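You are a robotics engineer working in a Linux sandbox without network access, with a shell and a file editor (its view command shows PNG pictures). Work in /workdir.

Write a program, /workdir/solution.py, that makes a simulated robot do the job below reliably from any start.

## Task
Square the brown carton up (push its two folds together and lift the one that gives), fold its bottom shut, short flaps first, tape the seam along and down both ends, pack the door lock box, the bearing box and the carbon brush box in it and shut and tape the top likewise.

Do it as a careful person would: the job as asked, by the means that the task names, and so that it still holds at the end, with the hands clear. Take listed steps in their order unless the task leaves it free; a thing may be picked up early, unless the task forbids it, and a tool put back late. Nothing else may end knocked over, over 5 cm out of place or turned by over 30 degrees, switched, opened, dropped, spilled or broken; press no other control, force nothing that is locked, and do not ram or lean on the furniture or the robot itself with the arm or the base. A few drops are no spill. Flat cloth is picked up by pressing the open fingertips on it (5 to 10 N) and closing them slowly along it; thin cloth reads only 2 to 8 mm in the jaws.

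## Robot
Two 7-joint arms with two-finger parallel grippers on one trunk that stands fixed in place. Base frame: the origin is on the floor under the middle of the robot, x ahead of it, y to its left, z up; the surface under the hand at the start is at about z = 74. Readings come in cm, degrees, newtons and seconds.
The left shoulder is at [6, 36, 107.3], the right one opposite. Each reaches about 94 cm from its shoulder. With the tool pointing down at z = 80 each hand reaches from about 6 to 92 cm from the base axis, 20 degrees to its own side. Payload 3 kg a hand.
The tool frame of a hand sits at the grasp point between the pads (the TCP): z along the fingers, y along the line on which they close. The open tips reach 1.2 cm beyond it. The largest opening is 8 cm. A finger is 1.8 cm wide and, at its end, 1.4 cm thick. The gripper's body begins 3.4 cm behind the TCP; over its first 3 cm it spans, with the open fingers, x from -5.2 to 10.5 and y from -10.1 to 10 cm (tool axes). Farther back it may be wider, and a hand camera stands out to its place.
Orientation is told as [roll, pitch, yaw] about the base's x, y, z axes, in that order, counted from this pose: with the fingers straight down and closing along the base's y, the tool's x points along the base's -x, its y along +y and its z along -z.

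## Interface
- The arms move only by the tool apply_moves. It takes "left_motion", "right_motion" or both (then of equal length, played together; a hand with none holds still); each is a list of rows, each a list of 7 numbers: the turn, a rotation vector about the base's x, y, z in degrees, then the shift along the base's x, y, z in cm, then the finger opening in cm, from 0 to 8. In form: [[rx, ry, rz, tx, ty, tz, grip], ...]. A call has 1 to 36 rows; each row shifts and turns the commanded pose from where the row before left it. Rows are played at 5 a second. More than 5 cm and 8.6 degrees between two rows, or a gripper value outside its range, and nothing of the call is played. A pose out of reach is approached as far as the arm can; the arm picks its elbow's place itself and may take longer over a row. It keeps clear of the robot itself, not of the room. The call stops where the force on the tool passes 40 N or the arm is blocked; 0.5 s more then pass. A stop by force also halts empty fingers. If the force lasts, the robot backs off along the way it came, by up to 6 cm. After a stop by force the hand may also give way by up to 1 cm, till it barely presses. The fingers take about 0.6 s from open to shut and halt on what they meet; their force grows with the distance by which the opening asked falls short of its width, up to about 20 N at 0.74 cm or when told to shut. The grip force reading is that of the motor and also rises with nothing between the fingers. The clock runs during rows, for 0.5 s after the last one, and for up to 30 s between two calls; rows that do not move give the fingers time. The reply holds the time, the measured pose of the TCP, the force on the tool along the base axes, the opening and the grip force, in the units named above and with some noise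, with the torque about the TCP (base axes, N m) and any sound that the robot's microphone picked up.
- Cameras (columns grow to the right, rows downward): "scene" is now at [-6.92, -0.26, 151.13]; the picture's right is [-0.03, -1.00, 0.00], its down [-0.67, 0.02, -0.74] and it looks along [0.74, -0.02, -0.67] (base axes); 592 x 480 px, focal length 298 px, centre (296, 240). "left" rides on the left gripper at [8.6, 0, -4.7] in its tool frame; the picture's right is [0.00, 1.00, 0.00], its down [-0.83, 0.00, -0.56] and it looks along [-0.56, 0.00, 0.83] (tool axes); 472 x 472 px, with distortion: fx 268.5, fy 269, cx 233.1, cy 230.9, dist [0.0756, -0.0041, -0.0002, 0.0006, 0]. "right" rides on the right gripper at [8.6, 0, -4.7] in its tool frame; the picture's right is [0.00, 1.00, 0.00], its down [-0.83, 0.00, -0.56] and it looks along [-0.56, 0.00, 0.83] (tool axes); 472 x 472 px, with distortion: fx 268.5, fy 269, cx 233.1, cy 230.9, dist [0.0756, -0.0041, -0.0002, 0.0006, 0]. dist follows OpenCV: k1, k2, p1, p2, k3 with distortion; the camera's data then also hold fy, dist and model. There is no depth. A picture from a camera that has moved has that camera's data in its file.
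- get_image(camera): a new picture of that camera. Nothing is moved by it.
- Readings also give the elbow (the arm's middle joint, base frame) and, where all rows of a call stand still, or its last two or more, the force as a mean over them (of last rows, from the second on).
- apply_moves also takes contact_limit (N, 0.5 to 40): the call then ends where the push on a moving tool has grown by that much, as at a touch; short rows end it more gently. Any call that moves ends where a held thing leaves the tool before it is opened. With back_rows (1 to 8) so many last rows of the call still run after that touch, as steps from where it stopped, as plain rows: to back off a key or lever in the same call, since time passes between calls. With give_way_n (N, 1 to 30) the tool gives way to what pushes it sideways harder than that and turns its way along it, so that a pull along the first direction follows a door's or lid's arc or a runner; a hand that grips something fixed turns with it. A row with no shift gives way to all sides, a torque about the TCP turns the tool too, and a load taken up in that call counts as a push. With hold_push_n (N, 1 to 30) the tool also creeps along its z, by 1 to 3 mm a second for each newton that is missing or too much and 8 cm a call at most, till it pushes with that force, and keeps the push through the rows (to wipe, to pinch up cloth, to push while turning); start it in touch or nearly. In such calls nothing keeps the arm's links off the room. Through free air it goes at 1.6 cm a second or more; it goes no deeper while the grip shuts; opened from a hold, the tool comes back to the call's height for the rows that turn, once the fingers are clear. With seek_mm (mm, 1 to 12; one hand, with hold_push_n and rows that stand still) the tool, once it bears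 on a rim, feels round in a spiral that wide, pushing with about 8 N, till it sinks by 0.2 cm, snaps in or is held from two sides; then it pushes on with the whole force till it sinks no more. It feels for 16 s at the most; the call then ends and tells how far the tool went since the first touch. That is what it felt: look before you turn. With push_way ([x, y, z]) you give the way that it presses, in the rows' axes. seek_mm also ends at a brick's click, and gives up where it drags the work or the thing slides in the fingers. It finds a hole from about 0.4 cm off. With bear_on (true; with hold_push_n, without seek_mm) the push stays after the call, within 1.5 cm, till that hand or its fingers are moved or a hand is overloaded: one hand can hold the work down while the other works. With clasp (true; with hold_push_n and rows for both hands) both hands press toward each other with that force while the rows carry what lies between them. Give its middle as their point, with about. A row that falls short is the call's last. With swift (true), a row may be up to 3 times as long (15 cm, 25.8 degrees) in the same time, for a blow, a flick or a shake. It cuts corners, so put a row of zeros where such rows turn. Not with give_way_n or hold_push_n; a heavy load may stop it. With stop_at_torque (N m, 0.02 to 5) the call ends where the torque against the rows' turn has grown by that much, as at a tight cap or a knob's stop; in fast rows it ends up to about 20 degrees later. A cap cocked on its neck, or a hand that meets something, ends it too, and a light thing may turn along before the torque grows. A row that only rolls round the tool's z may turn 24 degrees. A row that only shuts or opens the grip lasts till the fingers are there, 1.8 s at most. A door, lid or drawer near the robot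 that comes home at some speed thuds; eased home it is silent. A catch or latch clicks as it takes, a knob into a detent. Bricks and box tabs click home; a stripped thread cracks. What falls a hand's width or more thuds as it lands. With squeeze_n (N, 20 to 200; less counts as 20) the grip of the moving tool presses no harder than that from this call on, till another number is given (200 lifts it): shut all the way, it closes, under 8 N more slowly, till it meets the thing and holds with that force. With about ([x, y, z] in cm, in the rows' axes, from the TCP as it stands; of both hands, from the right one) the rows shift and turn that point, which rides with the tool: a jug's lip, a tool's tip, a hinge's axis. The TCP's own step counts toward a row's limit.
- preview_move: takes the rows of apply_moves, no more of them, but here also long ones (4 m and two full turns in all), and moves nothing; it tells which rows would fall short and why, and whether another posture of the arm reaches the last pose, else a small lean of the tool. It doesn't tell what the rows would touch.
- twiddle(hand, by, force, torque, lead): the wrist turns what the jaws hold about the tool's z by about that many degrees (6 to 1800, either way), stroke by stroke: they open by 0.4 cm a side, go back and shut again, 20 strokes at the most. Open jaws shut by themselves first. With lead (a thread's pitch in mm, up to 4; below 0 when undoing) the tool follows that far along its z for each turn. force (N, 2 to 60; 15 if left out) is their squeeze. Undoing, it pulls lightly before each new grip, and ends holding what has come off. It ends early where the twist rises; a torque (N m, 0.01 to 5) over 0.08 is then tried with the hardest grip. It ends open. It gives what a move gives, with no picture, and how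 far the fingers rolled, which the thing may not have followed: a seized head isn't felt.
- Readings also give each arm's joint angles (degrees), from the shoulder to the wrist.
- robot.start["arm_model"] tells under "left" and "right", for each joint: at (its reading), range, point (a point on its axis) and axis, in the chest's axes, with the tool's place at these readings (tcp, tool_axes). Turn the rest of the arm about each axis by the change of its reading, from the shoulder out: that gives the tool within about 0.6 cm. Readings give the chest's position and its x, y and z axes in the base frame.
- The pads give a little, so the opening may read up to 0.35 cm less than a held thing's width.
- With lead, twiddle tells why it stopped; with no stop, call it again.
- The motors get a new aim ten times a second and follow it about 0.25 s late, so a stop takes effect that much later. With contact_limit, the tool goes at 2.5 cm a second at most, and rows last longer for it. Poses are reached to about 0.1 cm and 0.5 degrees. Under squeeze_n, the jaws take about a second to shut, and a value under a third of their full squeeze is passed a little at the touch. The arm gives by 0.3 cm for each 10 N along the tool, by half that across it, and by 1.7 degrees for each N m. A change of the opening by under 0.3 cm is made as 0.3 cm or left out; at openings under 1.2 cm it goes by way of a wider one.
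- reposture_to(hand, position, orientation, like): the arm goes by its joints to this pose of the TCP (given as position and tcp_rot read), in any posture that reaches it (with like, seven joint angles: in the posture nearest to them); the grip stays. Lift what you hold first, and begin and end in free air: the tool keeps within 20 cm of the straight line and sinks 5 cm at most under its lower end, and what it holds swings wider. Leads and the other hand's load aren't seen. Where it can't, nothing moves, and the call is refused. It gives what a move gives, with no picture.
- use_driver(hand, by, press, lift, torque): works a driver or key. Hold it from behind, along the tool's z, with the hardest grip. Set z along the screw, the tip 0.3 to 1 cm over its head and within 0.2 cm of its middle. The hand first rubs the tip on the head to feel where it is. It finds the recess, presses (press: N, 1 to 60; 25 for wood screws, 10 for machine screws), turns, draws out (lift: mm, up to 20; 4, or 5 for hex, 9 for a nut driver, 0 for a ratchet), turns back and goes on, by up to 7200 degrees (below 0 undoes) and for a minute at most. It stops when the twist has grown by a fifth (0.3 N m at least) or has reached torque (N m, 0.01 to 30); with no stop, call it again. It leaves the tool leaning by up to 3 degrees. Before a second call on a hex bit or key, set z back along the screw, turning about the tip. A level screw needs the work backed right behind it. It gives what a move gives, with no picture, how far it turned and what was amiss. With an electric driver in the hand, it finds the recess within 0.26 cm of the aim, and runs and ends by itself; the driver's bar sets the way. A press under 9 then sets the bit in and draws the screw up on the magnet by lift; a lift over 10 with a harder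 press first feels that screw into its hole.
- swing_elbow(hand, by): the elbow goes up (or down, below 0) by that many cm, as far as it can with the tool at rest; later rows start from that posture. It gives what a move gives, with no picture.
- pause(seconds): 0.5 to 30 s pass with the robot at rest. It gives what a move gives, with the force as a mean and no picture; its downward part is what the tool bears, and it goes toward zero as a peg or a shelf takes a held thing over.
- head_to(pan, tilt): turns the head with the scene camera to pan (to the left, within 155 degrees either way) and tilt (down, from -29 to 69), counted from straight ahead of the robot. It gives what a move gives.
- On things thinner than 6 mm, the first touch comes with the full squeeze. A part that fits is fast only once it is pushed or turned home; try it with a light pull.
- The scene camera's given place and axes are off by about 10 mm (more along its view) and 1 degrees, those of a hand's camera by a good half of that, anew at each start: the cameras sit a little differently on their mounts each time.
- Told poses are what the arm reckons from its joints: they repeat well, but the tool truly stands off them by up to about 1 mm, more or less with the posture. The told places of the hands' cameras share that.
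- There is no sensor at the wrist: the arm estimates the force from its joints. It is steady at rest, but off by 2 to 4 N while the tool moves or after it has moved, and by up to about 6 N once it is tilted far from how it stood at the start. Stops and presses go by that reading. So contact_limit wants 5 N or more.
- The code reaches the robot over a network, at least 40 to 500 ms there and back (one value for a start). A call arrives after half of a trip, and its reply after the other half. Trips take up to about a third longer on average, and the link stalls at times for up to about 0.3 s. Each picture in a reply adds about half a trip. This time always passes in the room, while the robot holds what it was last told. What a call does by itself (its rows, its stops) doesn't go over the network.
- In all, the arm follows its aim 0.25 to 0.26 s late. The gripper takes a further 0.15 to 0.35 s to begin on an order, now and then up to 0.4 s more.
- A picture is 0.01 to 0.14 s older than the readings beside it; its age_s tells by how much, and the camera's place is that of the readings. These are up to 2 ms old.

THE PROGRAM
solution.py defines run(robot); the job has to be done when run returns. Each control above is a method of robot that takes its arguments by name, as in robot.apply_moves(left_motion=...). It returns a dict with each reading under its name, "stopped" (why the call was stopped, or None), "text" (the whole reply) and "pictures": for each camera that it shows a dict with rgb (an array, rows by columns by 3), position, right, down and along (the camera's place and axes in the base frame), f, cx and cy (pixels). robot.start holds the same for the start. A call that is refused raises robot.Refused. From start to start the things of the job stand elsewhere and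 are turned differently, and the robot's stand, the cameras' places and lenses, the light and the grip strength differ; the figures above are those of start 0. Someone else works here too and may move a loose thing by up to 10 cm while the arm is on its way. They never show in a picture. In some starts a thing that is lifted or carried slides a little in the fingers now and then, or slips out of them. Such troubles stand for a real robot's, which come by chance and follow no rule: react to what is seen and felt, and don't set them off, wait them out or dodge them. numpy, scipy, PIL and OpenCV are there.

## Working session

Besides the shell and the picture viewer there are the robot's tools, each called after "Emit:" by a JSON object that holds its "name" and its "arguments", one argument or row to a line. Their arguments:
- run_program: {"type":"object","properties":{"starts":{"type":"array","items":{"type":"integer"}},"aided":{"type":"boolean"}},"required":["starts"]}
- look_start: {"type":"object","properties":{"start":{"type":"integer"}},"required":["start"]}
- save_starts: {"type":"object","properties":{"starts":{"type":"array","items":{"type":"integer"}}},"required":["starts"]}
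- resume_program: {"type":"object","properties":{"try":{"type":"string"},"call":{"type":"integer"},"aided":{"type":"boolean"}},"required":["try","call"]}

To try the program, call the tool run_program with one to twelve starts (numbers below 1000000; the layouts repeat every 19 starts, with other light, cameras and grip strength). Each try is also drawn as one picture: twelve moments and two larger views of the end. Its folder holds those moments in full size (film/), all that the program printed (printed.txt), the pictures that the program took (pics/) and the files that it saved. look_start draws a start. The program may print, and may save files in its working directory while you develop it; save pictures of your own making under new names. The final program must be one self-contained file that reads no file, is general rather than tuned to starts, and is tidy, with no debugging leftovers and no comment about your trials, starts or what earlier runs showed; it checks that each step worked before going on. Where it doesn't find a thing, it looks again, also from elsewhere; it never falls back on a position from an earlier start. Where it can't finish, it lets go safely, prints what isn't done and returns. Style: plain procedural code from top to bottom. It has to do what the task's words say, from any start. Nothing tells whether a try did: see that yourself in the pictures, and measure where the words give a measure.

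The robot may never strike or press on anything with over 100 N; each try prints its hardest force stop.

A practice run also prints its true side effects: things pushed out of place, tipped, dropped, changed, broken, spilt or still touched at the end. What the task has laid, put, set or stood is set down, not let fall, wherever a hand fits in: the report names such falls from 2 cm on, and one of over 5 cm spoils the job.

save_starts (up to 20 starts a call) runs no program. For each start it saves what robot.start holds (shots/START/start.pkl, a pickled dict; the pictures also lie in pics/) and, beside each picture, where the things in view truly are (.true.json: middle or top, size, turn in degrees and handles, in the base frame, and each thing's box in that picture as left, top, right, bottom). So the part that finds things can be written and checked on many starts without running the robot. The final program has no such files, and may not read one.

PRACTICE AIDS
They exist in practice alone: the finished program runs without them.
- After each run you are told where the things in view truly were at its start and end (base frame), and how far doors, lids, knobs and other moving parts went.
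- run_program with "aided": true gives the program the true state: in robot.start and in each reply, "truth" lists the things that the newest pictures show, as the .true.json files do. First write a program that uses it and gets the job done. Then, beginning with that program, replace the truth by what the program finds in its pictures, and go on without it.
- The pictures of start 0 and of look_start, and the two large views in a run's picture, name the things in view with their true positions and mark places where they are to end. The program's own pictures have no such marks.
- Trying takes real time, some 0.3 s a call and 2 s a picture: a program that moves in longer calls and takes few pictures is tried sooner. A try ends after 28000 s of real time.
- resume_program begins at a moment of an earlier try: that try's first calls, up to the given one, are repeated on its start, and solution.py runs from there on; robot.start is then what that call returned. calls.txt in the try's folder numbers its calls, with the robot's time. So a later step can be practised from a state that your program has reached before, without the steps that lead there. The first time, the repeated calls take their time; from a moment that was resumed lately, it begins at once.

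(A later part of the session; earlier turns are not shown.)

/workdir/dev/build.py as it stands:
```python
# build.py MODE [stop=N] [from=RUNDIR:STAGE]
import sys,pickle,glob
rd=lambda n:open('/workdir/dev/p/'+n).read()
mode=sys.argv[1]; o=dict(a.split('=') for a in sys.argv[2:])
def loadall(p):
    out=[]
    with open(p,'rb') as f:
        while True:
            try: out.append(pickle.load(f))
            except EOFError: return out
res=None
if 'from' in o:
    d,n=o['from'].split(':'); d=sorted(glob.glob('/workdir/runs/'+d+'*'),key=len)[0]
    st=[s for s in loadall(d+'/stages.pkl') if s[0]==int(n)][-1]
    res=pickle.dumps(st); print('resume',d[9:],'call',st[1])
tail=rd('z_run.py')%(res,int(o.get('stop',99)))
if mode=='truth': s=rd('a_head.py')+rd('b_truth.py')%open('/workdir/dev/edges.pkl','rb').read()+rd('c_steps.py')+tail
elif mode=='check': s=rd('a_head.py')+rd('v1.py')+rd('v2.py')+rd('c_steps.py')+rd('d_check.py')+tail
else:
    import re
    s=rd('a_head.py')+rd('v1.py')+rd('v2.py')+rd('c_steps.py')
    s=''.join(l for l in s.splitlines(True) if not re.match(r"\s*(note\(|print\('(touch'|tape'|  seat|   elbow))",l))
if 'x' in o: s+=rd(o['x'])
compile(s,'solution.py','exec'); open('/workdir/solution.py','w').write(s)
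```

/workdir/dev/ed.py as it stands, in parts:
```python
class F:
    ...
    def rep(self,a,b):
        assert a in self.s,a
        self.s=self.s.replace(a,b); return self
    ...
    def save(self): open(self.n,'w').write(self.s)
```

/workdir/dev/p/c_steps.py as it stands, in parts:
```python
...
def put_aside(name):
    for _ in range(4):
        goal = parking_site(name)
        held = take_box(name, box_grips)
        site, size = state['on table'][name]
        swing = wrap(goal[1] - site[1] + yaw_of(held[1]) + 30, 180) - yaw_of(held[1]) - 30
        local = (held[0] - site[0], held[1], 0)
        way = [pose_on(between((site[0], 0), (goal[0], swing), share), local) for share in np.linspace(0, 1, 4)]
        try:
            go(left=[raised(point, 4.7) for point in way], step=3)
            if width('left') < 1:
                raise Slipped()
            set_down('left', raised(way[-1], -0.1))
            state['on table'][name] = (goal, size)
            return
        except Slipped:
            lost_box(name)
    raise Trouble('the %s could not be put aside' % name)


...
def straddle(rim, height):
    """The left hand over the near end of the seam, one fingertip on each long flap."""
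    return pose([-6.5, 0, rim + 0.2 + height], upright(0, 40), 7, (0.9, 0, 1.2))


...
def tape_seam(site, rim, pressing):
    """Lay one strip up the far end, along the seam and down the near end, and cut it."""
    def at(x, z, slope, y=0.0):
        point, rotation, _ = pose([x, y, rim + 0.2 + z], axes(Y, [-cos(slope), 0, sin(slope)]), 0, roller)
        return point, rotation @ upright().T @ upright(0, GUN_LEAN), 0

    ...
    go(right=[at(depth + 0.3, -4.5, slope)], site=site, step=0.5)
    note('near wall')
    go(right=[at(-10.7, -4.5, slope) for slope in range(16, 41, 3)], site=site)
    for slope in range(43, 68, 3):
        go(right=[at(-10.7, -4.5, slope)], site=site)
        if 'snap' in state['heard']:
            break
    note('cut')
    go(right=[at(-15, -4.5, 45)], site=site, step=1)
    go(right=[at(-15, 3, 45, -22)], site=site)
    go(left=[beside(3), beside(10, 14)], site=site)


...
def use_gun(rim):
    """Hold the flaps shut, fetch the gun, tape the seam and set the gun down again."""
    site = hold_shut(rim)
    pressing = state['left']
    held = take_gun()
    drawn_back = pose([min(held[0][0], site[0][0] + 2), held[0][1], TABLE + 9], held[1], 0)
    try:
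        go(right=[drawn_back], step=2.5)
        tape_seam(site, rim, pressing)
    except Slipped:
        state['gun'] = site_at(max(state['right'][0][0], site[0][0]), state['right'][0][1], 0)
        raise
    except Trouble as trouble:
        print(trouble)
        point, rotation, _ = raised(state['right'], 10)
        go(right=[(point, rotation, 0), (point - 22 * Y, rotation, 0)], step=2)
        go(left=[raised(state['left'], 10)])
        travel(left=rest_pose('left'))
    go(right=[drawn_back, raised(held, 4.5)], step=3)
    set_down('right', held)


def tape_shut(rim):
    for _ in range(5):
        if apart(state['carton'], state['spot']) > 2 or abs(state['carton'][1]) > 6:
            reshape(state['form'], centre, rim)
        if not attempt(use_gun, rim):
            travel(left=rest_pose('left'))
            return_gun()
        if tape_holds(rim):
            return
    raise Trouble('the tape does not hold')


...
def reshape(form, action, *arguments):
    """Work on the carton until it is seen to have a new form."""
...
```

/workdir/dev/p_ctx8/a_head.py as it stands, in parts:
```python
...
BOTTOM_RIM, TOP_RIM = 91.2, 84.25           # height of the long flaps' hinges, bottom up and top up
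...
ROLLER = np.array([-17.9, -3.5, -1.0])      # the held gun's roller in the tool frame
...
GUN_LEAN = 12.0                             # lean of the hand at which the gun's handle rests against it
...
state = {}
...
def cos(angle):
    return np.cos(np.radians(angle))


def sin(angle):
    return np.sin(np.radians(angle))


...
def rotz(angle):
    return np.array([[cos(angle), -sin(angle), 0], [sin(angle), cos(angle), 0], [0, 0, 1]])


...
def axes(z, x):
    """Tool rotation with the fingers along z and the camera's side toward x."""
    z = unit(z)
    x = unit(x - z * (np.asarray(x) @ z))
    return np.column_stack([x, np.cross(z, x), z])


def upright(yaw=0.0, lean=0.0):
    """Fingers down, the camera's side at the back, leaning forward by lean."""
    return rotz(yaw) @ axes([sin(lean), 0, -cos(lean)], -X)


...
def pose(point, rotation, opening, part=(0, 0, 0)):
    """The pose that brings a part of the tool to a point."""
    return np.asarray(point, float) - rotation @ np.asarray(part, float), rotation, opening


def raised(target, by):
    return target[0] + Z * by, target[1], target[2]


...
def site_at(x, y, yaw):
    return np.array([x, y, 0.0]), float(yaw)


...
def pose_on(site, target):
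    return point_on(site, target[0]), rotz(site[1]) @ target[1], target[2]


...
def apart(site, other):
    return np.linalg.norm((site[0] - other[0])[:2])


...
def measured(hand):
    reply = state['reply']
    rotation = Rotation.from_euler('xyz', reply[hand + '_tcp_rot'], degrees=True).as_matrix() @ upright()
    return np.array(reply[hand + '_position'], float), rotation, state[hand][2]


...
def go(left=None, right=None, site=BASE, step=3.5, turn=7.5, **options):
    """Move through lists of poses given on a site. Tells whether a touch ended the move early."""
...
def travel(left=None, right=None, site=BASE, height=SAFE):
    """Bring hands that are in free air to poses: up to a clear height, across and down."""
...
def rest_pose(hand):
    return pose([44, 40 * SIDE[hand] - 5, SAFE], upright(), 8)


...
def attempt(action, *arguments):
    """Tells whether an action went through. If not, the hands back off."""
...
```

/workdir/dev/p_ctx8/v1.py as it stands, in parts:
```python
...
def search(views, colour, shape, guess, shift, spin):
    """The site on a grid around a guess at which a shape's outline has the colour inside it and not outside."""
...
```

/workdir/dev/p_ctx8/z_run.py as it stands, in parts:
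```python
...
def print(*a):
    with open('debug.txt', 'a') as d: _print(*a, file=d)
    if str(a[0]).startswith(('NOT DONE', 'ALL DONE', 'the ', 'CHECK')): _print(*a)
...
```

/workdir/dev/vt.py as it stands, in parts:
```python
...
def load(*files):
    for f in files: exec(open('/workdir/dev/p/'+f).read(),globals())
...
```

Emit:
{"name": "resume_program", "arguments": {
  "try": "runs/099_start185",
  "call": 351
}}

```text
start 185: the program ran to its end; ended at 787 s after 13 calls; force stops 0; side effects: wc carton front top is still touched; wc gun is still touched; picture: runs/101_start185/film.png
truly, at the start (base frame, cm): brown carton middle [69.6, -15.4, 74.2], turned -66.0 degrees; door lock box middle [80.2, 3.8, 76.0], turned 89.0 degrees; brown carton inside top [65.6, -17.3, 81.3], turned -66.0 degrees; bearing box middle [55.7, 16.5, 75.0], turned 96.0 degrees; carbon brush box middle [65.2, 5.6, 75.3], turned -100.0 degrees; brown carton left bottom flap middle [60.9, -16.1, 74.8], turned to 0.0 degrees (shut 90.0, open 0.0); brown carton front bottom flap middle [61.7, -19.0, 74.2], turned to 0.0 degrees (shut 90.0, open 0.0); brown carton back bottom flap middle [67.5, -31.7, 75.1], turned to 0.0 degrees (shut 90.0, open 0.0); brown carton left wall middle [68.4, -12.7, 74.8], turned to 2.0 degrees (shut 90.0, open 0.0); brown carton back wall middle [75.4, -28.2, 75.1], turned to 178.0 degrees (shut 90.0, open 0.0); brown carton left top flap middle [75.9, -9.3, 74.8], turned to 0.0 degrees (shut 90.0, open 0.0); brown carton front top flap middle [77.5, -11.9, 74.2], turned to 0.0 degrees (shut 90.0, open 0.0)
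truly, at the end (base frame, cm): brown carton middle [64.4, -1.4, 79.2], turned -8.0 degrees; brown carton front top flap middle [63.9, -4.9, 84.3], turned to 90.3 degrees (shut 90.0, open 0.0); red tape gun middle [42.1, -5.8, 93.6], turned -9.0 degrees; brown carton back top flap middle [63.4, -12.1, 84.3], turned to 90.2 degrees (shut 90.0, open 0.0); brown carton left wall middle [53.5, -7.2, 79.2], turned to 88.1 degrees (shut 90.0, open 0.0)
truly, parts that move: brown carton left bottom flap turns from 90 (shut) to 0 (open) degrees: 0 at the start, 0 to 0 on the way, 0 at the end; brown carton front bottom flap turns from 90 (shut) to 0 (open) degrees: 0 at the start, 0 to 0 on the way, 0 at the end; brown carton back bottom flap turns from 90 (shut) to 0 (open) degrees: 0 at the start, 0 to 0 on the way, 0 at the end; brown carton left wall turns from 90 (shut) to 0 (open) degrees: 2 at the start, 2 to 88.1 on the way, 88.1 at the end; brown carton back wall turns from 90 (shut) to 0 (open) degrees: 178 at the start, 178 to 178 on the way, 178 at the end; brown carton left top flap turns from 90 (shut) to 0 (open) degrees: 0 at the start, 0 to 0 on the way, 0 at the end; brown carton front top flap turns from 90 (shut) to 0 (open) degrees: 0 at the start, 0 to 90.3 on the way, 90.3 at the end; brown carton back top flap turns from 90 (shut) to 0 (open) degrees: 90.2 at the start, 90.2 to 90.2 on the way, 90.2 at the end
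site (array([63.22047432, -8.721808  ,  0.        ]), np.float64(-7.969585953128597))
old right hand would fall short: row 5, 6, 7 (row 5: joint 4 at its end (1 is at the shoulder); short by 1.2 cm and 0.0 degrees; another posture of the arm reaches the last pose)
yaw 5 every row is in reach
yaw 10 every row is in reach
yaw 15 every row is in reach
yaw 20 every row is in reach
x -13 every row is in reach
x -11 every row is in reach
x -9 every row is in reach
x -7 every row is in reach
yaw 23 x -17 every row is in reach
yaw 23 x -19 every row is in reach
yaw 23 x -21 right hand would fall short: row 10, 13, 14 (row 10: joint 4 at its end (1 is at the shoulder); short by 2.6 cm and 2.0 degrees; another posture of the arm reaches the last pose)
yaw 23 x -23 right hand would fall short: row 12, 13, 14 (row 12: joint 5, 6 at its end (1 is at the shoulder); short by 1.0 cm and 1.0 degrees; another posture of the arm reaches the last pose)
```

```bash
cd /workdir; sed -n 280,324p runs/099_start185/calls.txt | tr '\n' ';' | sed 's/ s apply_moves/ m/g; s/ s get_image/ IMG/g'; echo; ls runs/099_start185/pics/*.png | tail -42 | xargs -n1 basename | tr '\n' ' '; cat dev/mont.py
```

```text
280 616.4 m;281 620.6 m;282 623.8 m;283 624.0 IMG;284 624.1 IMG;285 628.2 m;286 630.3 m;287 632.3 m;288 640.2 m;289 641.8 m;290 647.0 m;291 652.4 s reposture_to;292 652.5 IMG;293 652.7 IMG;294 658.9 m;295 661.0 m;296 664.2 m;297 667.6 m;298 674.2 m;299 674.4 IMG;300 674.5 IMG;301 679.2 m;302 680.9 m;303 684.1 m;304 687.3 m;305 690.9 m;306 691.0 IMG;307 691.2 IMG;308 695.0 m;309 699.0 m;310 701.2 m;311 701.3 IMG;312 702.8 m;313 706.0 m;314 706.1 IMG;315 706.4 IMG;316 710.1 m;317 714.1 m;318 715.5 m;319 715.6 IMG;320 719.1 m;321 719.2 IMG;322 723.2 m;323 723.3 IMG;324 724.6 m;
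290_left.png 295_left.png 298_left.png 300_left.png 304_left.png 306_left.png 311_left.png 313_left.png 314_right.png 321_left.png 322_right.png 329_left.png 330_right.png 338_left.png 339_right.png 346_left.png 347_right.png 353_left.png 354_right.png 359_right.png 362_left.png 363_right.png 367_right.png 369_right.png 371_right.png 376_right.png 378_right.png 384_right.png 411_right.png 413_right.png 415_right.png 417_right.png 419_right.png 421_right.png 423_right.png 425_right.png 428_right.png 430_right.png 432_right.png 434_right.png 436_right.png 438_right.png import sys
from PIL import Image, ImageDraw
# usage: mont.py out cols scale files...
out,cols,sc=sys.argv[1],int(sys.argv[2]),float(sys.argv[3])
fs=sys.argv[4:]
ims=[Image.open(f).convert('RGB') for f in fs]
ims=[i.resize((int(i.width*sc),int(i.height*sc)),Image.LANCZOS) for i in ims]
w=max(i.width for i in ims);h=max(i.height for i in ims)
W=Image.new('RGB',(w*cols,h*((len(ims)+cols-1)//cols)))
for k,i in enumerate(ims):
    ImageDraw.Draw(i).text((3,3),'/'.join(fs[k].split('/')[-3::2]),fill=(255,255,0))
    W.paste(i,((k%cols)*w,(k//cols)*h))
W.save(out)
```

```bash
cd /workdir/runs/099_start185/pics; python ../../../dev/mont.py /tmp/m.png 4 0.8 329_left.png 338_left.png 346_left.png 353_left.png 359_right.png 362_left.png 363_right.png 367_right.png; python - <<'E'
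import json
for n in '329_left 330_right 338_left 339_right 346_left 347_right 353_left 354_right 359_right 362_left 363_right 367_right'.split():
    d=json.load(open(n+'.json')); print(n,[round(x,1) for x in d['position']])
E
```

```text
329_left [49.2, 10.9, 116.7]
330_right [49.1, -32.4, 116.7]
338_left [48.8, 11.9, 116.6]
339_right [49.0, -31.5, 116.6]
346_left [48.4, 11.8, 116.6]
347_right [48.4, -31.5, 116.6]
353_left [48.5, 11.8, 116.7]
354_right [48.6, -31.6, 116.7]
359_right [48.6, -31.8, 116.6]
362_left [48.1, 12.9, 116.6]
363_right [48.2, -30.4, 116.8]
367_right [48.2, -30.4, 116.7]
```

View /tmp/m.png

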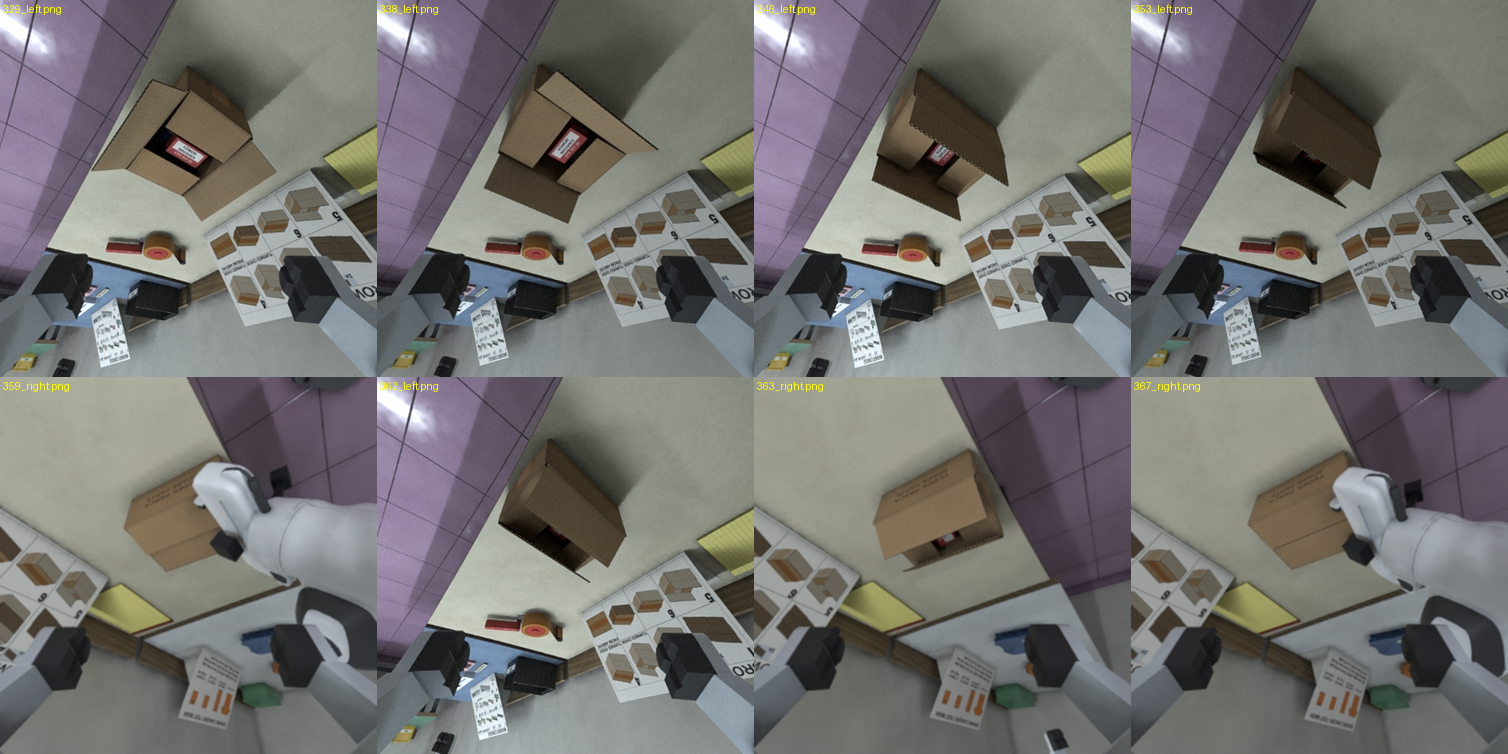

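```bash
cd /workdir/dev; cat > p/x11.py <<'E'

def run(robot):
    state.update(robot=robot, reply=robot.start, left=(None, None, 8), right=(None, None, 0))
    state.update(left=measured('left'), right=measured('right'))
    go(left=[raised(state['left'], 12)]); travel(left=rest_pose('left'))
    now = state['right']
    def preview(site, path):
        rows, last = [], now
        for p in path:
            p = pose_on(site, p)
            spin, shift = Rotation.from_matrix(p[1] @ last[1].T).as_rotvec(degrees=True), p[0] - last[0]
            rows += [[*map(float, spin / 7), *map(float, shift / 7), 0.0]] * 7
            last = p
        t = robot.preview_move(right_motion=rows)['text']
        import re
        if 'every row' in t: return 'ok'
        return 'r%s j%s %s' % (re.search(r'row (\d+)', t).group(1), (re.search(r'joint ([\d, ]+) at', t) or [0, '?'])[1], re.search(r'short by ([\d.]+)', t).group(1))
    for rim in (TOP_RIM, BOTTOM_RIM):
        def at(x, z, slope, y=0.0, yaw=0.0):
            point, rotation, _ = pose([x, y, rim + 0.2 + z], rotz(yaw) @ axes(Y, [-cos(slope), 0, sin(slope)]), 0, ROLLER)
            return point, rotation @ upright().T @ upright(0, GUN_LEAN), 0
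        for x in (61.5,):
            for y in (-16, -6, 6):
                for yaw in (-7, 0, 7):
                    site = site_at(x, y, yaw)
                    pre = [at(-10.2, -4.5, 7), at(-10.7, -4.5, 46)]
                    out = [preview(site, pre + p) for p in ([at(-15, -4.5, 45), at(-15, 3, 45, -22)],
                           [at(-15, -4.5, 45, 0, (10 - yaw) / 2), at(-15, 3, 45, -22, 10 - yaw)],
                           [at(-15, -4.5, 45, 0, 10 - yaw), at(-15, 3, 45, -22, 10 - yaw)],
                           [at(-15, -4.5, 45, 0, 5 - yaw), at(-11, 3, 45, -22, 5 - yaw)])]
                    print(int(rim), y, yaw, '|'.join(out))
E
python build.py final x=x11.py
```

```text
(no output)
```

Emit:
{"name": "resume_program", "arguments": {
  "try": "runs/099_start185",
  "call": 351
}}

```text
start 185: the program ran to its end; ended at 800 s after 74 calls; force stops 0; side effects: wc gun is still touched; picture: runs/102_start185/film.png
truly, at the start (base frame, cm): brown carton middle [69.6, -15.4, 74.2], turned -66.0 degrees; door lock box middle [80.2, 3.8, 76.0], turned 89.0 degrees; brown carton inside top [65.6, -17.3, 81.3], turned -66.0 degrees; bearing box middle [55.7, 16.5, 75.0], turned 96.0 degrees; carbon brush box middle [65.2, 5.6, 75.3], turned -100.0 degrees; brown carton left bottom flap middle [60.9, -16.1, 74.8], turned to 0.0 degrees (shut 90.0, open 0.0); brown carton front bottom flap middle [61.7, -19.0, 74.2], turned to 0.0 degrees (shut 90.0, open 0.0); brown carton back bottom flap middle [67.5, -31.7, 75.1], turned to 0.0 degrees (shut 90.0, open 0.0); brown carton left wall middle [68.4, -12.7, 74.8], turned to 2.0 degrees (shut 90.0, open 0.0); brown carton back wall middle [75.4, -28.2, 75.1], turned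 to 178.0 degrees (shut 90.0, open 0.0); brown carton left top flap middle [75.9, -9.3, 74.8], turned to 0.0 degrees (shut 90.0, open 0.0); brown carton front top flap middle [77.5, -11.9, 74.2], turned to 0.0 degrees (shut 90.0, open 0.0)
truly, at the end (base frame, cm): brown carton middle [64.2, -1.4, 79.2], turned -7.0 degrees; red tape gun middle [42.1, -5.8, 93.6], turned -9.0 degrees; brown carton left wall middle [53.4, -7.2, 79.2], turned to 88.1 degrees (shut 90.0, open 0.0); brown carton front top flap middle [63.8, -4.9, 84.3], turned to 90.3 degrees (shut 90.0, open 0.0); brown carton back top flap middle [63.3, -12.1, 84.3], turned to 90.2 degrees (shut 90.0, open 0.0)
truly, parts that move: brown carton left bottom flap turns from 90 (shut) to 0 (open) degrees: 0 at the start, 0 to 0 on the way, 0 at the end; brown carton front bottom flap turns from 90 (shut) to 0 (open) degrees: 0 at the start, 0 to 0 on the way, 0 at the end; brown carton back bottom flap turns from 90 (shut) to 0 (open) degrees: 0 at the start, 0 to 0 on the way, 0 at the end; brown carton left wall turns from 90 (shut) to 0 (open) degrees: 2 at the start, 2 to 88.1 on the way, 88.1 at the end; brown carton back wall turns from 90 (shut) to 0 (open) degrees: 178 at the start, 178 to 178 on the way, 178 at the end; brown carton left top flap turns from 90 (shut) to 0 (open) degrees: 0 at the start, 0 to 0 on the way, 0 at the end; brown carton front top flap turns from 90 (shut) to 0 (open) degrees: 0 at the start, 0 to 90.3 on the way, 90.3 at the end; brown carton back top flap turns from 90 (shut) to 0 (open) degrees: 90.2 at the start, 90.2 to 90.2 on the way, 90.2 at the end
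84 -16 -7 r24 j4 2.9|ok|ok|ok
84 -16 0 ok|ok|ok|ok
84 -16 7 ok|ok|ok|ok
84 -6 -7 r26 j4 2.1|ok|ok|ok
84 -6 0 ok|ok|ok|ok
84 -6 7 ok|ok|ok|ok
84 6 -7 ok|ok|ok|ok
84 6 0 ok|ok|ok|ok
84 6 7 ok|ok|ok|ok
91 -16 -7 r23 j4 2.0|ok|ok|ok
91 -16 0 ok|ok|ok|ok
91 -16 7 ok|ok|ok|ok
91 -6 -7 ok|ok|ok|ok
91 -6 0 ok|ok|ok|ok
91 -6 7 ok|ok|ok|ok
91 6 -7 ok|ok|ok|ok
91 6 0 ok|ok|ok|ok
91 6 7 ok|ok|ok|ok
```

```bash
cd /workdir/dev; python - <<'E'
from ed import F
f=F('c_steps.py')
f.rep("""    def at(x, z, slope, y=0.0):
        point, rotation, _ = pose([x, y, rim + 0.2 + z], axes(Y, [-cos(slope), 0, sin(slope)]), 0, roller)
""","""    def at(x, z, slope, y=0.0, yaw=0.0):
        point, rotation, _ = pose([x, y, rim + 0.2 + z], rotz(yaw) @ axes(Y, [-cos(slope), 0, sin(slope)]), 0, roller)
""")
f.rep("""    go(right=[at(-15, -4.5, 45)], site=site, step=1)
    go(right=[at(-15, 3, 45, -22)], site=site)
""","""
    # The hand leaves turned a little to the left, which keeps its wrist far enough from the shoulder.
    go(right=[at(-15, -4.5, 45, 0, 8 - site[1])], site=site, step=1)
    go(right=[at(-15, 3, 45, -22, 8 - site[1])], site=site)
""")
f.rep("""    for _ in range(4):
        site = state['carton']
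        travel(left=straddle(rim, 9), site=site)
""","""    for _ in range(4):
        if apart(state['carton'], state['spot']) > 2 or abs(state['carton'][1]) > 6:
            reshape(state['form'], centre, rim)
        site = state['carton']
        travel(left=straddle(rim, 9), site=site)
""")
f.rep("""        if apart(state['carton'], state['spot']) > 2 or abs(state['carton'][1]) > 6:
            reshape(state['form'], centre, rim)
        if not attempt(use_gun, rim):
""","""        if not attempt(use_gun, rim):
""")
f.rep("""        point, rotation, _ = raised(state['right'], 10)
        go(right=""","""        point, rotation, _ = raised(state['right'], 10)
        point[0] = max(point[0], site[0][0] - 20)
        go(right=""")
f.save()
E
sed -n '/^def hold_shut/,/^# ----/p' p/c_steps.py; cat p/d_check.py
```

```text
def hold_shut(rim):
    """Press both long flaps level with the left hand. Gives the carton's site."""
    for _ in range(4):
        if apart(state['carton'], state['spot']) > 2 or abs(state['carton'][1]) > 6:
            reshape(state['form'], centre, rim)
        site = state['carton']
        travel(left=straddle(rim, 9), site=site)
        go(left=[straddle(rim, -1.0)], site=site, step=0.6)
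        try:
            find_carton((rim, 90, 90, ALONG), hands=['right'], least=0.5)
            if apart(state['carton'], site) < 1:
                return state['carton']
        except Trouble as trouble:
            print(trouble)
        go(left=[straddle(rim, 9)], site=site)
        find_carton((rim, 88, 38, ALONG), (rim, 90, 90, ALONG))
    raise Trouble('the flaps could not be held shut')


def use_gun(rim):
    """Hold the flaps shut, fetch the gun, tape the seam and set the gun down again."""
    site = hold_shut(rim)
    pressing = state['left']
    held = take_gun()
    drawn_back = pose([min(held[0][0], site[0][0] + 2), held[0][1], TABLE + 9], held[1], 0)
    try:
        go(right=[drawn_back], step=2.5)
        tape_seam(site, rim, pressing)
    except Slipped:
        state['gun'] = site_at(max(state['right'][0][0], site[0][0]), state['right'][0][1], 0)
        raise
    except Trouble as trouble:
        print(trouble)
        point, rotation, _ = raised(state['right'], 10)
        point[0] = max(point[0], site[0][0] - 20)
        go(right=[(point, rotation, 0), (point - 22 * Y, rotation, 0)], step=2)
        go(left=[raised(state['left'], 10)])
        travel(left=rest_pose('left'))
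    go(right=[drawn_back, raised(held, 4.5)], step=3)
    set_down('right', held)


def tape_shut(rim):
    for _ in range(5):
        if not attempt(use_gun, rim):
            travel(left=rest_pose('left'))
            return_gun()
        if tape_holds(rim):
            return
    raise Trouble('the tape does not hold')


# ---------------------------------------------------------------- the job


# ---- dev logging
import pickle, sys, inspect
_picture, _locate = picture, locate
def snap(cam, tag, **meta):
    r = state['robot'].get_image(camera=cam)
    T = state['T'] = {t['name'].replace('brown carton ', ''): t for t in r.get('truth', [])}
    pic = dict(r['pictures'][cam]); raw = dict(pic)
    pic['rgb'] = cv2.imencode('.png', pic['rgb'])[1]
    keep = {k: state.get(k) for k in ('carton', 'form', 'mount', 'table tint', 'gun', 'on table')}
    with open('log.pkl', 'ab') as f: pickle.dump(dict(tag=tag, cam=cam, pic=pic, truth=T, reply={k: v for k, v in state['reply'].items() if k not in ('pictures', 'text', 'truth')}, state=keep, **meta), f)
    return raw
def picture(hand):
    view = dict(snap(hand, ' '.join(f.function for f in inspect.stack()[1:4] if f.function != '<listcomp>')), hand=hand)
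    logs = np.log(cv2.GaussianBlur(view['rgb'].astype(np.float32), (0, 0), 0.7) + 3)
    view['tint'] = logs[..., :2] - logs[..., 1:]
    view['T'] = state['T']
    return view
def flaps(T):
    return ' '.join(''.join(w[0] + w[1] * (w in ('back', 'bottom')) for w in k.split()) + '=%.0f' % t['now'] for k, t in sorted(T.items()) if 'now' in t)
def locate(views, colour, shape_of, guess, shift, spin, slack=()):
    site, share, x = _locate(views, colour, shape_of, guess, shift, spin, slack)
    T = {}
    for v in views: T.update(v['T'])
    t = None; P = lambda k: np.array(T[k]['centre'])
    if colour in BOXES and colour in T: t = P(colour), T[colour]['yaw']
    if colour == 'tape gun' and 'red tape gun' in T: g = T['red tape gun']; t = np.array(g['handles'][0]) + rotz(g['yaw']) @ X * 5.8, g['yaw']
    if colour == 'carton' and 'brown carton' in T:
        if not len(slack): t = P('brown carton'), T['brown carton']['yaw']
        elif 'back wall' in T: t = (P('brown carton') + P('back wall')) / 2, T['brown carton']['yaw']
    who = inspect.stack()[1].function
    if who not in ('survey', '<genexpr>', '<dictcomp>') and share > 0.0:
        print('  see', who, colour, np.round(site[0][:2], 1), round(site[1], 1), 'share %.2f' % share, np.round(x).astype(int), 'moved', np.round(site[0] - guess[0], 1)[:2],
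              'ERR' if t else '', *((np.round(site[0] - t[0], 2)[:2], round(wrap(site[1] - t[1], 90), 1)) if t else ()), flaps(T) if len(slack) else '')
    return site, share, x
def note(tag, cam=None):
    r = state['reply']
    print(tag, 't%.0f' % r['time'], *["| %s %s F%s w%s q%s" % (h[0], np.round(r[h + '_position'], 1).tolist(), np.round(r[h + '_wrist_force']).astype(int).tolist(), r[h + '_gripper_width'], np.round(r[h + '_joint angles']).astype(int).tolist()) for h in SIDE], state.get('heard'))
    if cam:
        snap(cam, 'note ' + tag); g = state['T'].get('red tape gun'); print('   gun', g and (g['centre'], g['yaw'], g['tilt'], g['foot_top_z'], g['handles']))
_survey = survey
def survey():
    _survey(); print('spot', state['spot'], state['edge'], state['left edge'], state['on table'], state['gun'], state['mount'])
STEPS = (('look over the table', survey, ()),) + STEPS[1:]
```

```bash
cd /workdir/dev; python build.py check
```

```text
(no output)
```

Emit:
{"name": "run_program", "arguments": {
  "starts": [185,162,191,192,193,194,195,196],
  "aided": true
}}

```text
start 185: the program ran to its end; ended at 1104 s after 487 calls; force stops 0; side effects: none; picture: runs/103_start185/film.png
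truly, at the start (base frame, cm): brown carton middle [69.6, -15.4, 74.2], turned -66.0 degrees; door lock box middle [80.2, 3.8, 76.0], turned 89.0 degrees; brown carton inside top [65.6, -17.3, 81.3], turned -66.0 degrees; bearing box middle [55.7, 16.5, 75.0], turned 96.0 degrees; carbon brush box middle [65.2, 5.6, 75.3], turned -100.0 degrees; brown carton left bottom flap middle [60.9, -16.1, 74.8], turned to 0.0 degrees (shut 90.0, open 0.0); brown carton front bottom flap middle [61.7, -19.0, 74.2], turned to 0.0 degrees (shut 90.0, open 0.0); brown carton back bottom flap middle [67.5, -31.7, 75.1], turned to 0.0 degrees (shut 90.0, open 0.0); brown carton left wall middle [68.4, -12.7, 74.8], turned to 2.0 degrees (shut 90.0, open 0.0); brown carton back wall middle [75.4, -28.2, 75.1], turned to 178.0 degrees (shut 90.0, open 0.0); brown carton left top flap middle [75.9, -9.3, 74.8], turned to 0.0 degrees (shut 90.0, open 0.0); brown carton front top flap middle [77.5, -11.9, 74.2], turned to 0.0 degrees (shut 90.0, open 0.0)
truly, at the end (base frame, cm): brown carton middle [63.7, -2.6, 79.2], turned 0.0 degrees; brown carton back top flap middle [64.1, -13.4, 84.3], turned to 90.2 degrees (shut 90.0, open 0.0); brown carton left top flap middle [57.3, -9.6, 83.9], turned to 90.0 degrees (shut 90.0, open 0.0); brown carton back wall middle [64.1, -16.9, 79.2], turned to 91.8 degrees (shut 90.0, open 0.0)
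truly, parts that move: brown carton left bottom flap turns from 90 (shut) to 0 (open) degrees: 0 at the start, 0 to 166.1 on the way, 89.7 at the end; brown carton front bottom flap turns from 90 (shut) to 0 (open) degrees: 0 at the start, 0 to 90.3 on the way, 90 at the end; brown carton back bottom flap turns from 90 (shut) to 0 (open) degrees: 0 at the start, 0 to 90.3 on the way, 90 at the end; brown carton left wall turns from 90 (shut) to 0 (open) degrees: 2 at the start, 2 to 135 on the way, 88.2 at the end; brown carton back wall turns from 90 (shut) to 0 (open) degrees: 178 at the start, 45 to 178 on the way, 91.8 at the end; brown carton left top flap turns from 90 (shut) to 0 (open) degrees: 0 at the start, -97.4 to 165 on the way, 90 at the end; brown carton front top flap turns from 90 (shut) to 0 (open) degrees: 0 at the start, -100.5 to 90.4 on the way, 90.3 at the end; brown carton back top flap turns from 90 (shut) to 0 (open) degrees: 0 at the start, -97.6 to 90.3 on the way, 90.2 at the end
the tape gun is not to be seen
the tape gun is not to be seen
ALL DONE 1103.9

start 162: the program ran to its end; ended at 843 s after 356 calls; force stops 0; side effects: none; picture: runs/103_start162/film.png
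truly, at the start (base frame, cm): brown carton middle [71.9, -15.2, 74.2], turned -78.0 degrees; door lock box middle [76.0, 19.3, 76.0], turned -92.0 degrees; brown carton inside top [67.5, -16.1, 81.3], turned -78.0 degrees; bearing box middle [75.4, 6.2, 75.0], turned 16.0 degrees; carbon brush box middle [86.0, 3.9, 75.3], turned 80.0 degrees; brown carton back bottom flap middle [66.3, -30.6, 75.1], turned to 0.0 degrees (shut 90.0, open 0.0); brown carton front bottom flap middle [63.5, -16.9, 74.2], turned to 0.0 degrees (shut 90.0, open 0.0); brown carton left bottom flap middle [63.2, -13.9, 74.8], turned to 0.0 degrees (shut 90.0, open 0.0); brown carton back wall middle [74.8, -28.9, 75.1], turned to 178.0 degrees (shut 90.0, open 0.0); brown carton left wall middle [71.3, -12.2, 74.8], turned to 2.0 degrees (shut 90.0, open 0.0); brown carton back top flap middle [83.2, -27.1, 75.1], turned to 0.0 degrees (shut 90.0, open 0.0); red tape gun middle [77.2, -57.0, 76.9], turned 26.0 degrees; brown carton front top flap middle [80.4, -13.4, 74.2], turned to 0.0 degrees (shut 90.0, open 0.0)
truly, at the end (base frame, cm): brown carton middle [64.1, 2.1, 79.2], turned -5.0 degrees
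truly, parts that move: brown carton back bottom flap turns from 90 (shut) to 0 (open) degrees: 0 at the start, 0 to 90.4 on the way, 90 at the end; brown carton front bottom flap turns from 90 (shut) to 0 (open) degrees: 0 at the start, 0 to 90.3 on the way, 90 at the end; brown carton left bottom flap turns from 90 (shut) to 0 (open) degrees: 0 at the start, 0 to 167.5 on the way, 89.7 at the end; brown carton back wall turns from 90 (shut) to 0 (open) degrees: 178 at the start, 45 to 178 on the way, 92.1 at the end; brown carton left wall turns from 90 (shut) to 0 (open) degrees: 2 at the start, 2 to 135 on the way, 87.9 at the end; brown carton back top flap turns from 90 (shut) to 0 (open) degrees: 0 at the start, -97.9 to 90.3 on the way, 90.2 at the end; brown carton front top flap turns from 90 (shut) to 0 (open) degrees: 0 at the start, -99.7 to 90.4 on the way, 90.3 at the end; brown carton left top flap turns from 90 (shut) to 0 (open) degrees: 0 at the start, -98.6 to 165.4 on the way, 90 at the end
ALL DONE 843.0

start 191: the program ran to its end; ended at 826 s after 348 calls; force stops 0; side effects: none; picture: runs/103_start191/film.png
truly, at the start (base frame, cm): brown carton middle [74.6, -22.9, 74.2], turned -88.0 degrees; door lock box middle [69.8, 0.4, 76.0], turned 147.0 degrees; brown carton inside top [70.2, -23.1, 81.3], turned -88.0 degrees; bearing box middle [81.5, -4.0, 75.0], turned 78.0 degrees; carbon brush box middle [77.6, 13.4, 75.3], turned -85.0 degrees; brown carton back bottom flap middle [66.5, -37.2, 75.1], turned to 0.0 degrees (shut 90.0, open 0.0); brown carton right bottom flap middle [67.1, -40.2, 74.4], turned to -0.0 degrees (shut 90.0, open 0.0); brown carton front bottom flap middle [66.0, -23.3,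 74.2], turned to 0.0 degrees (shut 90.0, open 0.0); brown carton left bottom flap middle [66.3, -20.2, 74.8], turned to 0.0 degrees (shut 90.0, open 0.0); brown carton back wall middle [75.2, -36.9, 75.1], turned to 178.0 degrees (shut 90.0, open 0.0); brown carton left wall middle [74.5, -19.9, 74.8], turned to 2.0 degrees (shut 90.0, open 0.0)
truly, at the end (base frame, cm): brown carton middle [64.1, -2.4, 79.2], turned 0.0 degrees; brown carton back top flap middle [64.6, -13.2, 84.3], turned to 90.2 degrees (shut 90.0, open 0.0)
truly, parts that move: brown carton back bottom flap turns from 90 (shut) to 0 (open) degrees: 0 at the start, 0 to 90.3 on the way, 90 at the end; brown carton right bottom flap turns from 90 (shut) to 0 (open) degrees: -0 at the start, -0 to 165.9 on the way, 89.7 at the end; brown carton front bottom flap turns from 90 (shut) to 0 (open) degrees: 0 at the start, -0.3 to 90.3 on the way, 90 at the end; brown carton left bottom flap turns from 90 (shut) to 0 (open) degrees: 0 at the start, 0 to 167 on the way, 89.7 at the end; brown carton back wall turns from 90 (shut) to 0 (open) degrees: 178 at the start, 45 to 178 on the way, 91.9 at the end; brown carton left wall turns from 90 (shut) to 0 (open) degrees: 2 at the start, 2 to 135 on the way, 88.1 at the end; brown carton left top flap turns from 90 (shut) to 0 (open) degrees: 0 at the start, -97.6 to 165.4 on the way, 90 at the end; brown carton front top flap turns from 90 (shut) to 0 (open) degrees: 0 at the start, -100.9 to 90.4 on the way, 90.3 at the end
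ALL DONE 825.4

start 192: the program ran to its end; ended at 819 s after 368 calls; force stops 0; side effects: none; picture: runs/103_start192/film.png
truly, at the start (base frame, cm): brown carton middle [63.7, -15.4, 74.2], turned -93.0 degrees; door lock box middle [65.0, 3.3, 76.0], turned -115.0 degrees; brown carton inside top [59.3, -15.1, 81.3], turned -93.0 degrees; bearing box middle [81.3, 19.5, 75.0], turned 3.0 degrees; carbon brush box middle [67.5, 20.8, 75.3], turned -14.0 degrees; brown carton back wall middle [63.0, -29.3, 75.1], turned to 178.0 degrees (shut 90.0, open 0.0); brown carton back bottom flap middle [54.4, -28.9, 75.1], turned to 0.0 degrees (shut 90.0, open 0.0); brown carton back top flap middle [71.7, -29.8, 75.1], turned to 0.0 degrees (shut 90.0, open 0.0); brown carton left wall middle [63.9, -12.4, 74.8], turned to 2.0 degrees (shut 90.0, open 0.0); brown carton front bottom flap middle [55.1, -14.9, 74.2], turned to 0.0 degrees (shut 90.0, open 0.0); brown carton front top flap middle [72.3, -15.8, 74.2], turned to 0.0 degrees (shut 90.0, open 0.0); brown carton left bottom flap middle [55.6, -12.0, 74.8], turned to 0.0 degrees (shut 90.0, open 0.0); brown carton left top flap middle [72.1, -12.8, 74.8], turned to 0.0 degrees (shut 90.0, open 0.0); red tape gun middle [81.9, -47.8, 76.9], turned 11.0 degrees
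truly, at the end (base frame, cm): brown carton middle [64.3, 1.4, 79.2], turned -1.0 degrees
truly, parts that move: brown carton back wall turns from 90 (shut) to 0 (open) degrees: 178 at the start, 45 to 178 on the way, 92.1 at the end; brown carton back bottom flap turns from 90 (shut) to 0 (open) degrees: 0 at the start, 0 to 90.4 on the way, 90 at the end; brown carton back top flap turns from 90 (shut) to 0 (open) degrees: 0 at the start, -96.6 to 90.3 on the way, 90.2 at the end; brown carton left wall turns from 90 (shut) to 0 (open) degrees: 2 at the start, 2 to 135 on the way, 87.9 at the end; brown carton front bottom flap turns from 90 (shut) to 0 (open) degrees: 0 at the start, -0.2 to 90.3 on the way, 90 at the end; brown carton front top flap turns from 90 (shut) to 0 (open) degrees: 0 at the start, -99.6 to 90.4 on the way, 90.3 at the end; brown carton left bottom flap turns from 90 (shut) to 0 (open) degrees: 0 at the start, 0 to 165.8 on the way, 89.7 at the end; brown carton left top flap turns from 90 (shut) to 0 (open) degrees: 0 at the start, -96.7 to 166.8 on the way, 90 at the end
the carbon brush box slipped from the fingers
ALL DONE 818.6

start 193: the program ran to its end; ended at 835 s after 347 calls; force stops 1, the hardest at 40 N; side effects: none; picture: runs/103_start193/film.png
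truly, at the start (base frame, cm): brown carton middle [73.6, -24.6, 74.2], turned -72.0 degrees; door lock box middle [66.7, -6.9, 76.0], turned 143.0 degrees; brown carton inside top [69.4, -26.0, 81.3], turned -72.0 degrees; bearing box middle [67.5, 18.8, 75.0], turned 105.0 degrees; carbon brush box middle [67.4, 3.8, 75.3], turned -88.0 degrees; brown carton back bottom flap middle [69.6, -40.6, 75.1], turned to 0.0 degrees (shut 90.0, open 0.0); brown carton front bottom flap middle [65.4, -27.2, 74.2], turned to 0.0 degrees (shut 90.0, open 0.0); brown carton left bottom flap middle [64.9, -24.2, 74.8], turned to 0.0 degrees (shut 90.0, open 0.0); brown carton right bottom flap middle [70.9, -43.3, 74.4], turned to -0.0 degrees (shut 90.0, open 0.0); brown carton back wall middle [77.8, -38.0, 75.1], turned to 178.0 degrees (shut 90.0, open 0.0); brown carton left wall middle [72.7, -21.8, 74.8], turned to 2.0 degrees (shut 90.0, open 0.0); red tape gun middle [70.5, -57.0, 76.9], turned 12.0 degrees; brown carton back top flap middle [86.1, -35.4, 75.1], turned to 0.0 degrees (shut 90.0, open 0.0); brown carton left top flap middle [80.6, -19.3, 74.8], turned to 0.0 degrees (shut 90.0, open 0.0); brown carton front top flap middle [81.9, -22.0, 74.2], turned to 0.0 degrees (shut 90.0, open 0.0)
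truly, at the end (base frame, cm): brown carton middle [64.0, -7.2, 79.2], turned -1.0 degrees; brown carton back top flap middle [64.2, -18.0, 84.3], turned to 90.2 degrees (shut 90.0, open 0.0); brown carton left top flap middle [57.4, -14.1, 83.9], turned to 90.0 degrees (shut 90.0, open 0.0); brown carton back wall middle [64.2, -21.6, 79.2], turned to 92.2 degrees (shut 90.0, open 0.0); brown carton left wall middle [53.9, -14.2, 79.2], turned to 87.8 degrees (shut 90.0, open 0.0); red tape gun middle [70.3, -56.9, 76.9], turned 12.0 degrees
truly, parts that move: brown carton back bottom flap turns from 90 (shut) to 0 (open) degrees: 0 at the start, 0 to 90.4 on the way, 90 at the end; brown carton front bottom flap turns from 90 (shut) to 0 (open) degrees: 0 at the start, -0.2 to 90.3 on the way, 90.1 at the end; brown carton left bottom flap turns from 90 (shut) to 0 (open) degrees: 0 at the start, 0 to 168 on the way, 89.7 at the end; brown carton right bottom flap turns from 90 (shut) to 0 (open) degrees: -0 at the start, -0 to 166.8 on the way, 89.7 at the end; brown carton back wall turns from 90 (shut) to 0 (open) degrees: 178 at the start, 45 to 178 on the way, 92.2 at the end; brown carton left wall turns from 90 (shut) to 0 (open) degrees: 2 at the start, 2 to 135 on the way, 87.8 at the end; brown carton back top flap turns from 90 (shut) to 0 (open) degrees: 0 at the start, -102 to 90.3 on the way, 90.2 at the end; brown carton left top flap turns from 90 (shut) to 0 (open) degrees: 0 at the start, -102.4 to 168.1 on the way, 90 at the end
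the door lock box slipped from the fingers
ALL DONE 834.9

start 194: the program ran to its end; ended at 924 s after 348 calls; force stops 0; side effects: none; picture: runs/103_start194/film.png
truly, at the start (base frame, cm): brown carton middle [70.7, -15.9, 74.2], turned -77.0 degrees; door lock box middle [88.6, 17.1, 76.0], turned -175.0 degrees; brown carton inside top [66.3, -17.0, 81.3], turned -77.0 degrees; bearing box middle [70.7, 2.6, 75.0], turned -35.0 degrees; carbon brush box middle [67.9, 17.3, 75.3], turned -140.0 degrees; brown carton back bottom flap middle [65.5, -31.6, 75.1], turned to 0.0 degrees (shut 90.0, open 0.0); brown carton back wall middle [73.9, -29.6, 75.1], turned to 178.0 degrees (shut 90.0, open 0.0); brown carton front bottom flap middle [62.3, -17.9, 74.2], turned to 0.0 degrees (shut 90.0, open 0.0); brown carton left bottom flap middle [61.9, -14.9, 74.8], turned to 0.0 degrees (shut 90.0, open 0.0); brown carton left wall middle [70.0, -13.0, 74.8], turned to 2.0 degrees (shut 90.0, open 0.0); brown carton back top flap middle [82.3, -27.6, 75.1], turned to 0.0 degrees (shut 90.0, open 0.0); brown carton left top flap middle [78.0, -11.1, 74.8], turned to 0.0 degrees (shut 90.0, open 0.0); brown carton front top flap middle [79.1, -13.9, 74.2], turned to 0.0 degrees (shut 90.0, open 0.0); red tape gun middle [81.0, -55.8, 76.9], turned 29.0 degrees
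truly, at the end (base frame, cm): brown carton middle [63.7, 1.3, 79.2], turned -1.0 degrees
truly, parts that move: brown carton back bottom flap turns from 90 (shut) to 0 (open) degrees: 0 at the start, 0 to 90.4 on the way, 90.1 at the end; brown carton back wall turns from 90 (shut) to 0 (open) degrees: 178 at the start, 45 to 178 on the way, 92.7 at the end; brown carton front bottom flap turns from 90 (shut) to 0 (open) degrees: 0 at the start, -0.6 to 90.3 on the way, 90.1 at the end; brown carton left bottom flap turns from 90 (shut) to 0 (open) degrees: 0 at the start, 0 to 166.8 on the way, 89.7 at the end; brown carton left wall turns from 90 (shut) to 0 (open) degrees: 2 at the start, 2 to 135 on the way, 87.3 at the end; brown carton back top flap turns from 90 (shut) to 0 (open) degrees: 0 at the start, -100.3 to 90.3 on the way, 90.2 at the end; brown carton left top flap turns from 90 (shut) to 0 (open) degrees: 0 at the start, -99.1 to 165.1 on the way, 90 at the end; brown carton front top flap turns from 90 (shut) to 0 (open) degrees: 0 at the start, -97.2 to 90.4 on the way, 90.3 at the end
ALL DONE 923.3

start 195: the program ran to its end; ended at 737 s after 336 calls; force stops 0; side effects: none; picture: runs/103_start195/film.png
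truly, at the start (base frame, cm): brown carton middle [70.8, -10.7, 74.2], turned -115.0 degrees; door lock box middle [79.1, 7.8, 76.0], turned -43.0 degrees; brown carton inside top [66.7, -8.8, 81.3], turned -115.0 degrees; bearing box middle [64.3, 28.7, 75.0], turned -26.0 degrees; carbon brush box middle [75.6, 26.7, 75.3], turned 100.0 degrees; brown carton back bottom flap middle [57.1, -19.8, 75.1], turned to 0.0 degrees (shut 90.0, open 0.0); brown carton back wall middle [64.9, -23.4, 75.1], turned to 178.0 degrees (shut 90.0, open 0.0); brown carton front bottom flap middle [63.0, -7.0, 74.2], turned to 0.0 degrees (shut 90.0, open 0.0); brown carton left bottom flap middle [64.6, -4.5, 74.8], turned to 0.0 degrees (shut 90.0, open 0.0); brown carton back top flap middle [72.8, -27.0, 75.1], turned to 0.0 degrees (shut 90.0, open 0.0); brown carton left wall middle [72.1, -7.9, 74.8], turned to 2.0 degrees (shut 90.0, open 0.0); brown carton front top flap middle [78.6, -14.3, 74.2], turned to 0.0 degrees (shut 90.0, open 0.0); brown carton left top flap middle [79.5, -11.4, 74.8], turned to 0.0 degrees (shut 90.0, open 0.0); red tape gun middle [70.9, -47.4, 76.9], turned 0.0 degrees
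truly, at the end (base frame, cm): brown carton middle [63.7, 1.3, 79.2], turned 0.0 degrees; red tape gun middle [70.9, -47.5, 76.9], turned 0.0 degrees
truly, parts that move: brown carton back bottom flap turns from 90 (shut) to 0 (open) degrees: 0 at the start, 0 to 90.4 on the way, 90 at the end; brown carton back wall turns from 90 (shut) to 0 (open) degrees: 178 at the start, 45 to 178 on the way, 91.6 at the end; brown carton front bottom flap turns from 90 (shut) to 0 (open) degrees: 0 at the start, 0 to 90.3 on the way, 90 at the end; brown carton left bottom flap turns from 90 (shut) to 0 (open) degrees: 0 at the start, 0 to 166.9 on the way, 89.7 at the end; brown carton back top flap turns from 90 (shut) to 0 (open) degrees: 0 at the start, -98.3 to 90.4 on the way, 90.2 at the end; brown carton left wall turns from 90 (shut) to 0 (open) degrees: 2 at the start, 2 to 135 on the way, 88.4 at the end; brown carton front top flap turns from 90 (shut) to 0 (open) degrees: 0 at the start, -98.4 to 90.4 on the way, 90.3 at the end; brown carton left top flap turns from 90 (shut) to 0 (open) degrees: 0 at the start, -99.3 to 165 on the way, 90 at the end
the door lock box slipped from the fingers
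ALL DONE 737.0

start 196: the program ran to its end; ended at 429 s after 190 calls; force stops 0; side effects: none; picture: runs/103_start196/film.png
truly, at the start (base frame, cm): door lock box middle [70.8, 2.7, 76.0], turned -47.0 degrees; brown carton inside top [74.2, -22.9, 81.3], turned -103.0 degrees; bearing box middle [84.4, -1.2, 75.0], turned -13.0 degrees; carbon brush box middle [73.6, 17.4, 75.3], turned -16.0 degrees; brown carton back bottom flap middle [66.9, -35.6, 75.1], turned to 0.0 degrees (shut 90.0, open 0.0); brown carton right bottom flap middle [66.6, -38.6, 74.4], turned to -0.0 degrees (shut 90.0, open 0.0); brown carton front bottom flap middle [70.1, -22.0, 74.2], turned to 0.0 degrees (shut 90.0, open 0.0); brown carton left bottom flap middle [71.1, -19.1, 74.8], turned to 0.0 degrees (shut 90.0, open 0.0); brown carton back wall middle [75.3, -37.5, 75.1], turned to 178.0 degrees (shut 90.0, open 0.0); brown carton left wall middle [79.2, -21.0, 74.8], turned to 2.0 degrees (shut 90.0, open 0.0)
truly, at the end (base frame, cm): brown carton middle [30.5, -21.7, 0.2], turned -175.0 degrees; door lock box middle [74.6, 28.1, 76.0], turned -90.0 degrees; brown carton inside top [30.1, -17.3, 7.3], turned -175.0 degrees; bearing box middle [66.6, 35.1, 75.0], turned 0.0 degrees; carbon brush box middle [65.3, 26.0, 75.3], turned -91.0 degrees; red tape gun middle [85.1, -8.4, 78.9], turned 172.0 degrees; leaflet middle [110.2, -22.1, 87.3], turned -90.0 degrees
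truly, parts that move: brown carton back bottom flap turns from 90 (shut) to 0 (open) degrees: 0 at the start, 0 to 90.3 on the way, 53.2 at the end; brown carton right bottom flap turns from 90 (shut) to 0 (open) degrees: -0 at the start, -0 to 167.3 on the way, 89 at the end; brown carton front bottom flap turns from 90 (shut) to 0 (open) degrees: 0 at the start, 0 to 90.3 on the way, 84.4 at the end; brown carton left bottom flap turns from 90 (shut) to 0 (open) degrees: 0 at the start, 0 to 166.8 on the way, 89.5 at the end; brown carton back wall turns from 90 (shut) to 0 (open) degrees: 178 at the start, 45 to 178 on the way, 92.8 at the end; brown carton left wall turns from 90 (shut) to 0 (open) degrees: 2 at the start, 2 to 135 on the way, 87.2 at the end; brown carton left top flap turns from 90 (shut) to 0 (open) degrees: 0 at the start, 0 to 0 on the way, 0 at the end; brown carton back top flap turns from 90 (shut) to 0 (open) degrees: 0 at the start, -0.3 to 1.3 on the way, 0.9 at the end
NOT DONE: tape the bottom - Trouble('the roll of tape is not to be seen') | line ['tape_shut:1367', 'return_gun:1242', 'find_roll:633']
```

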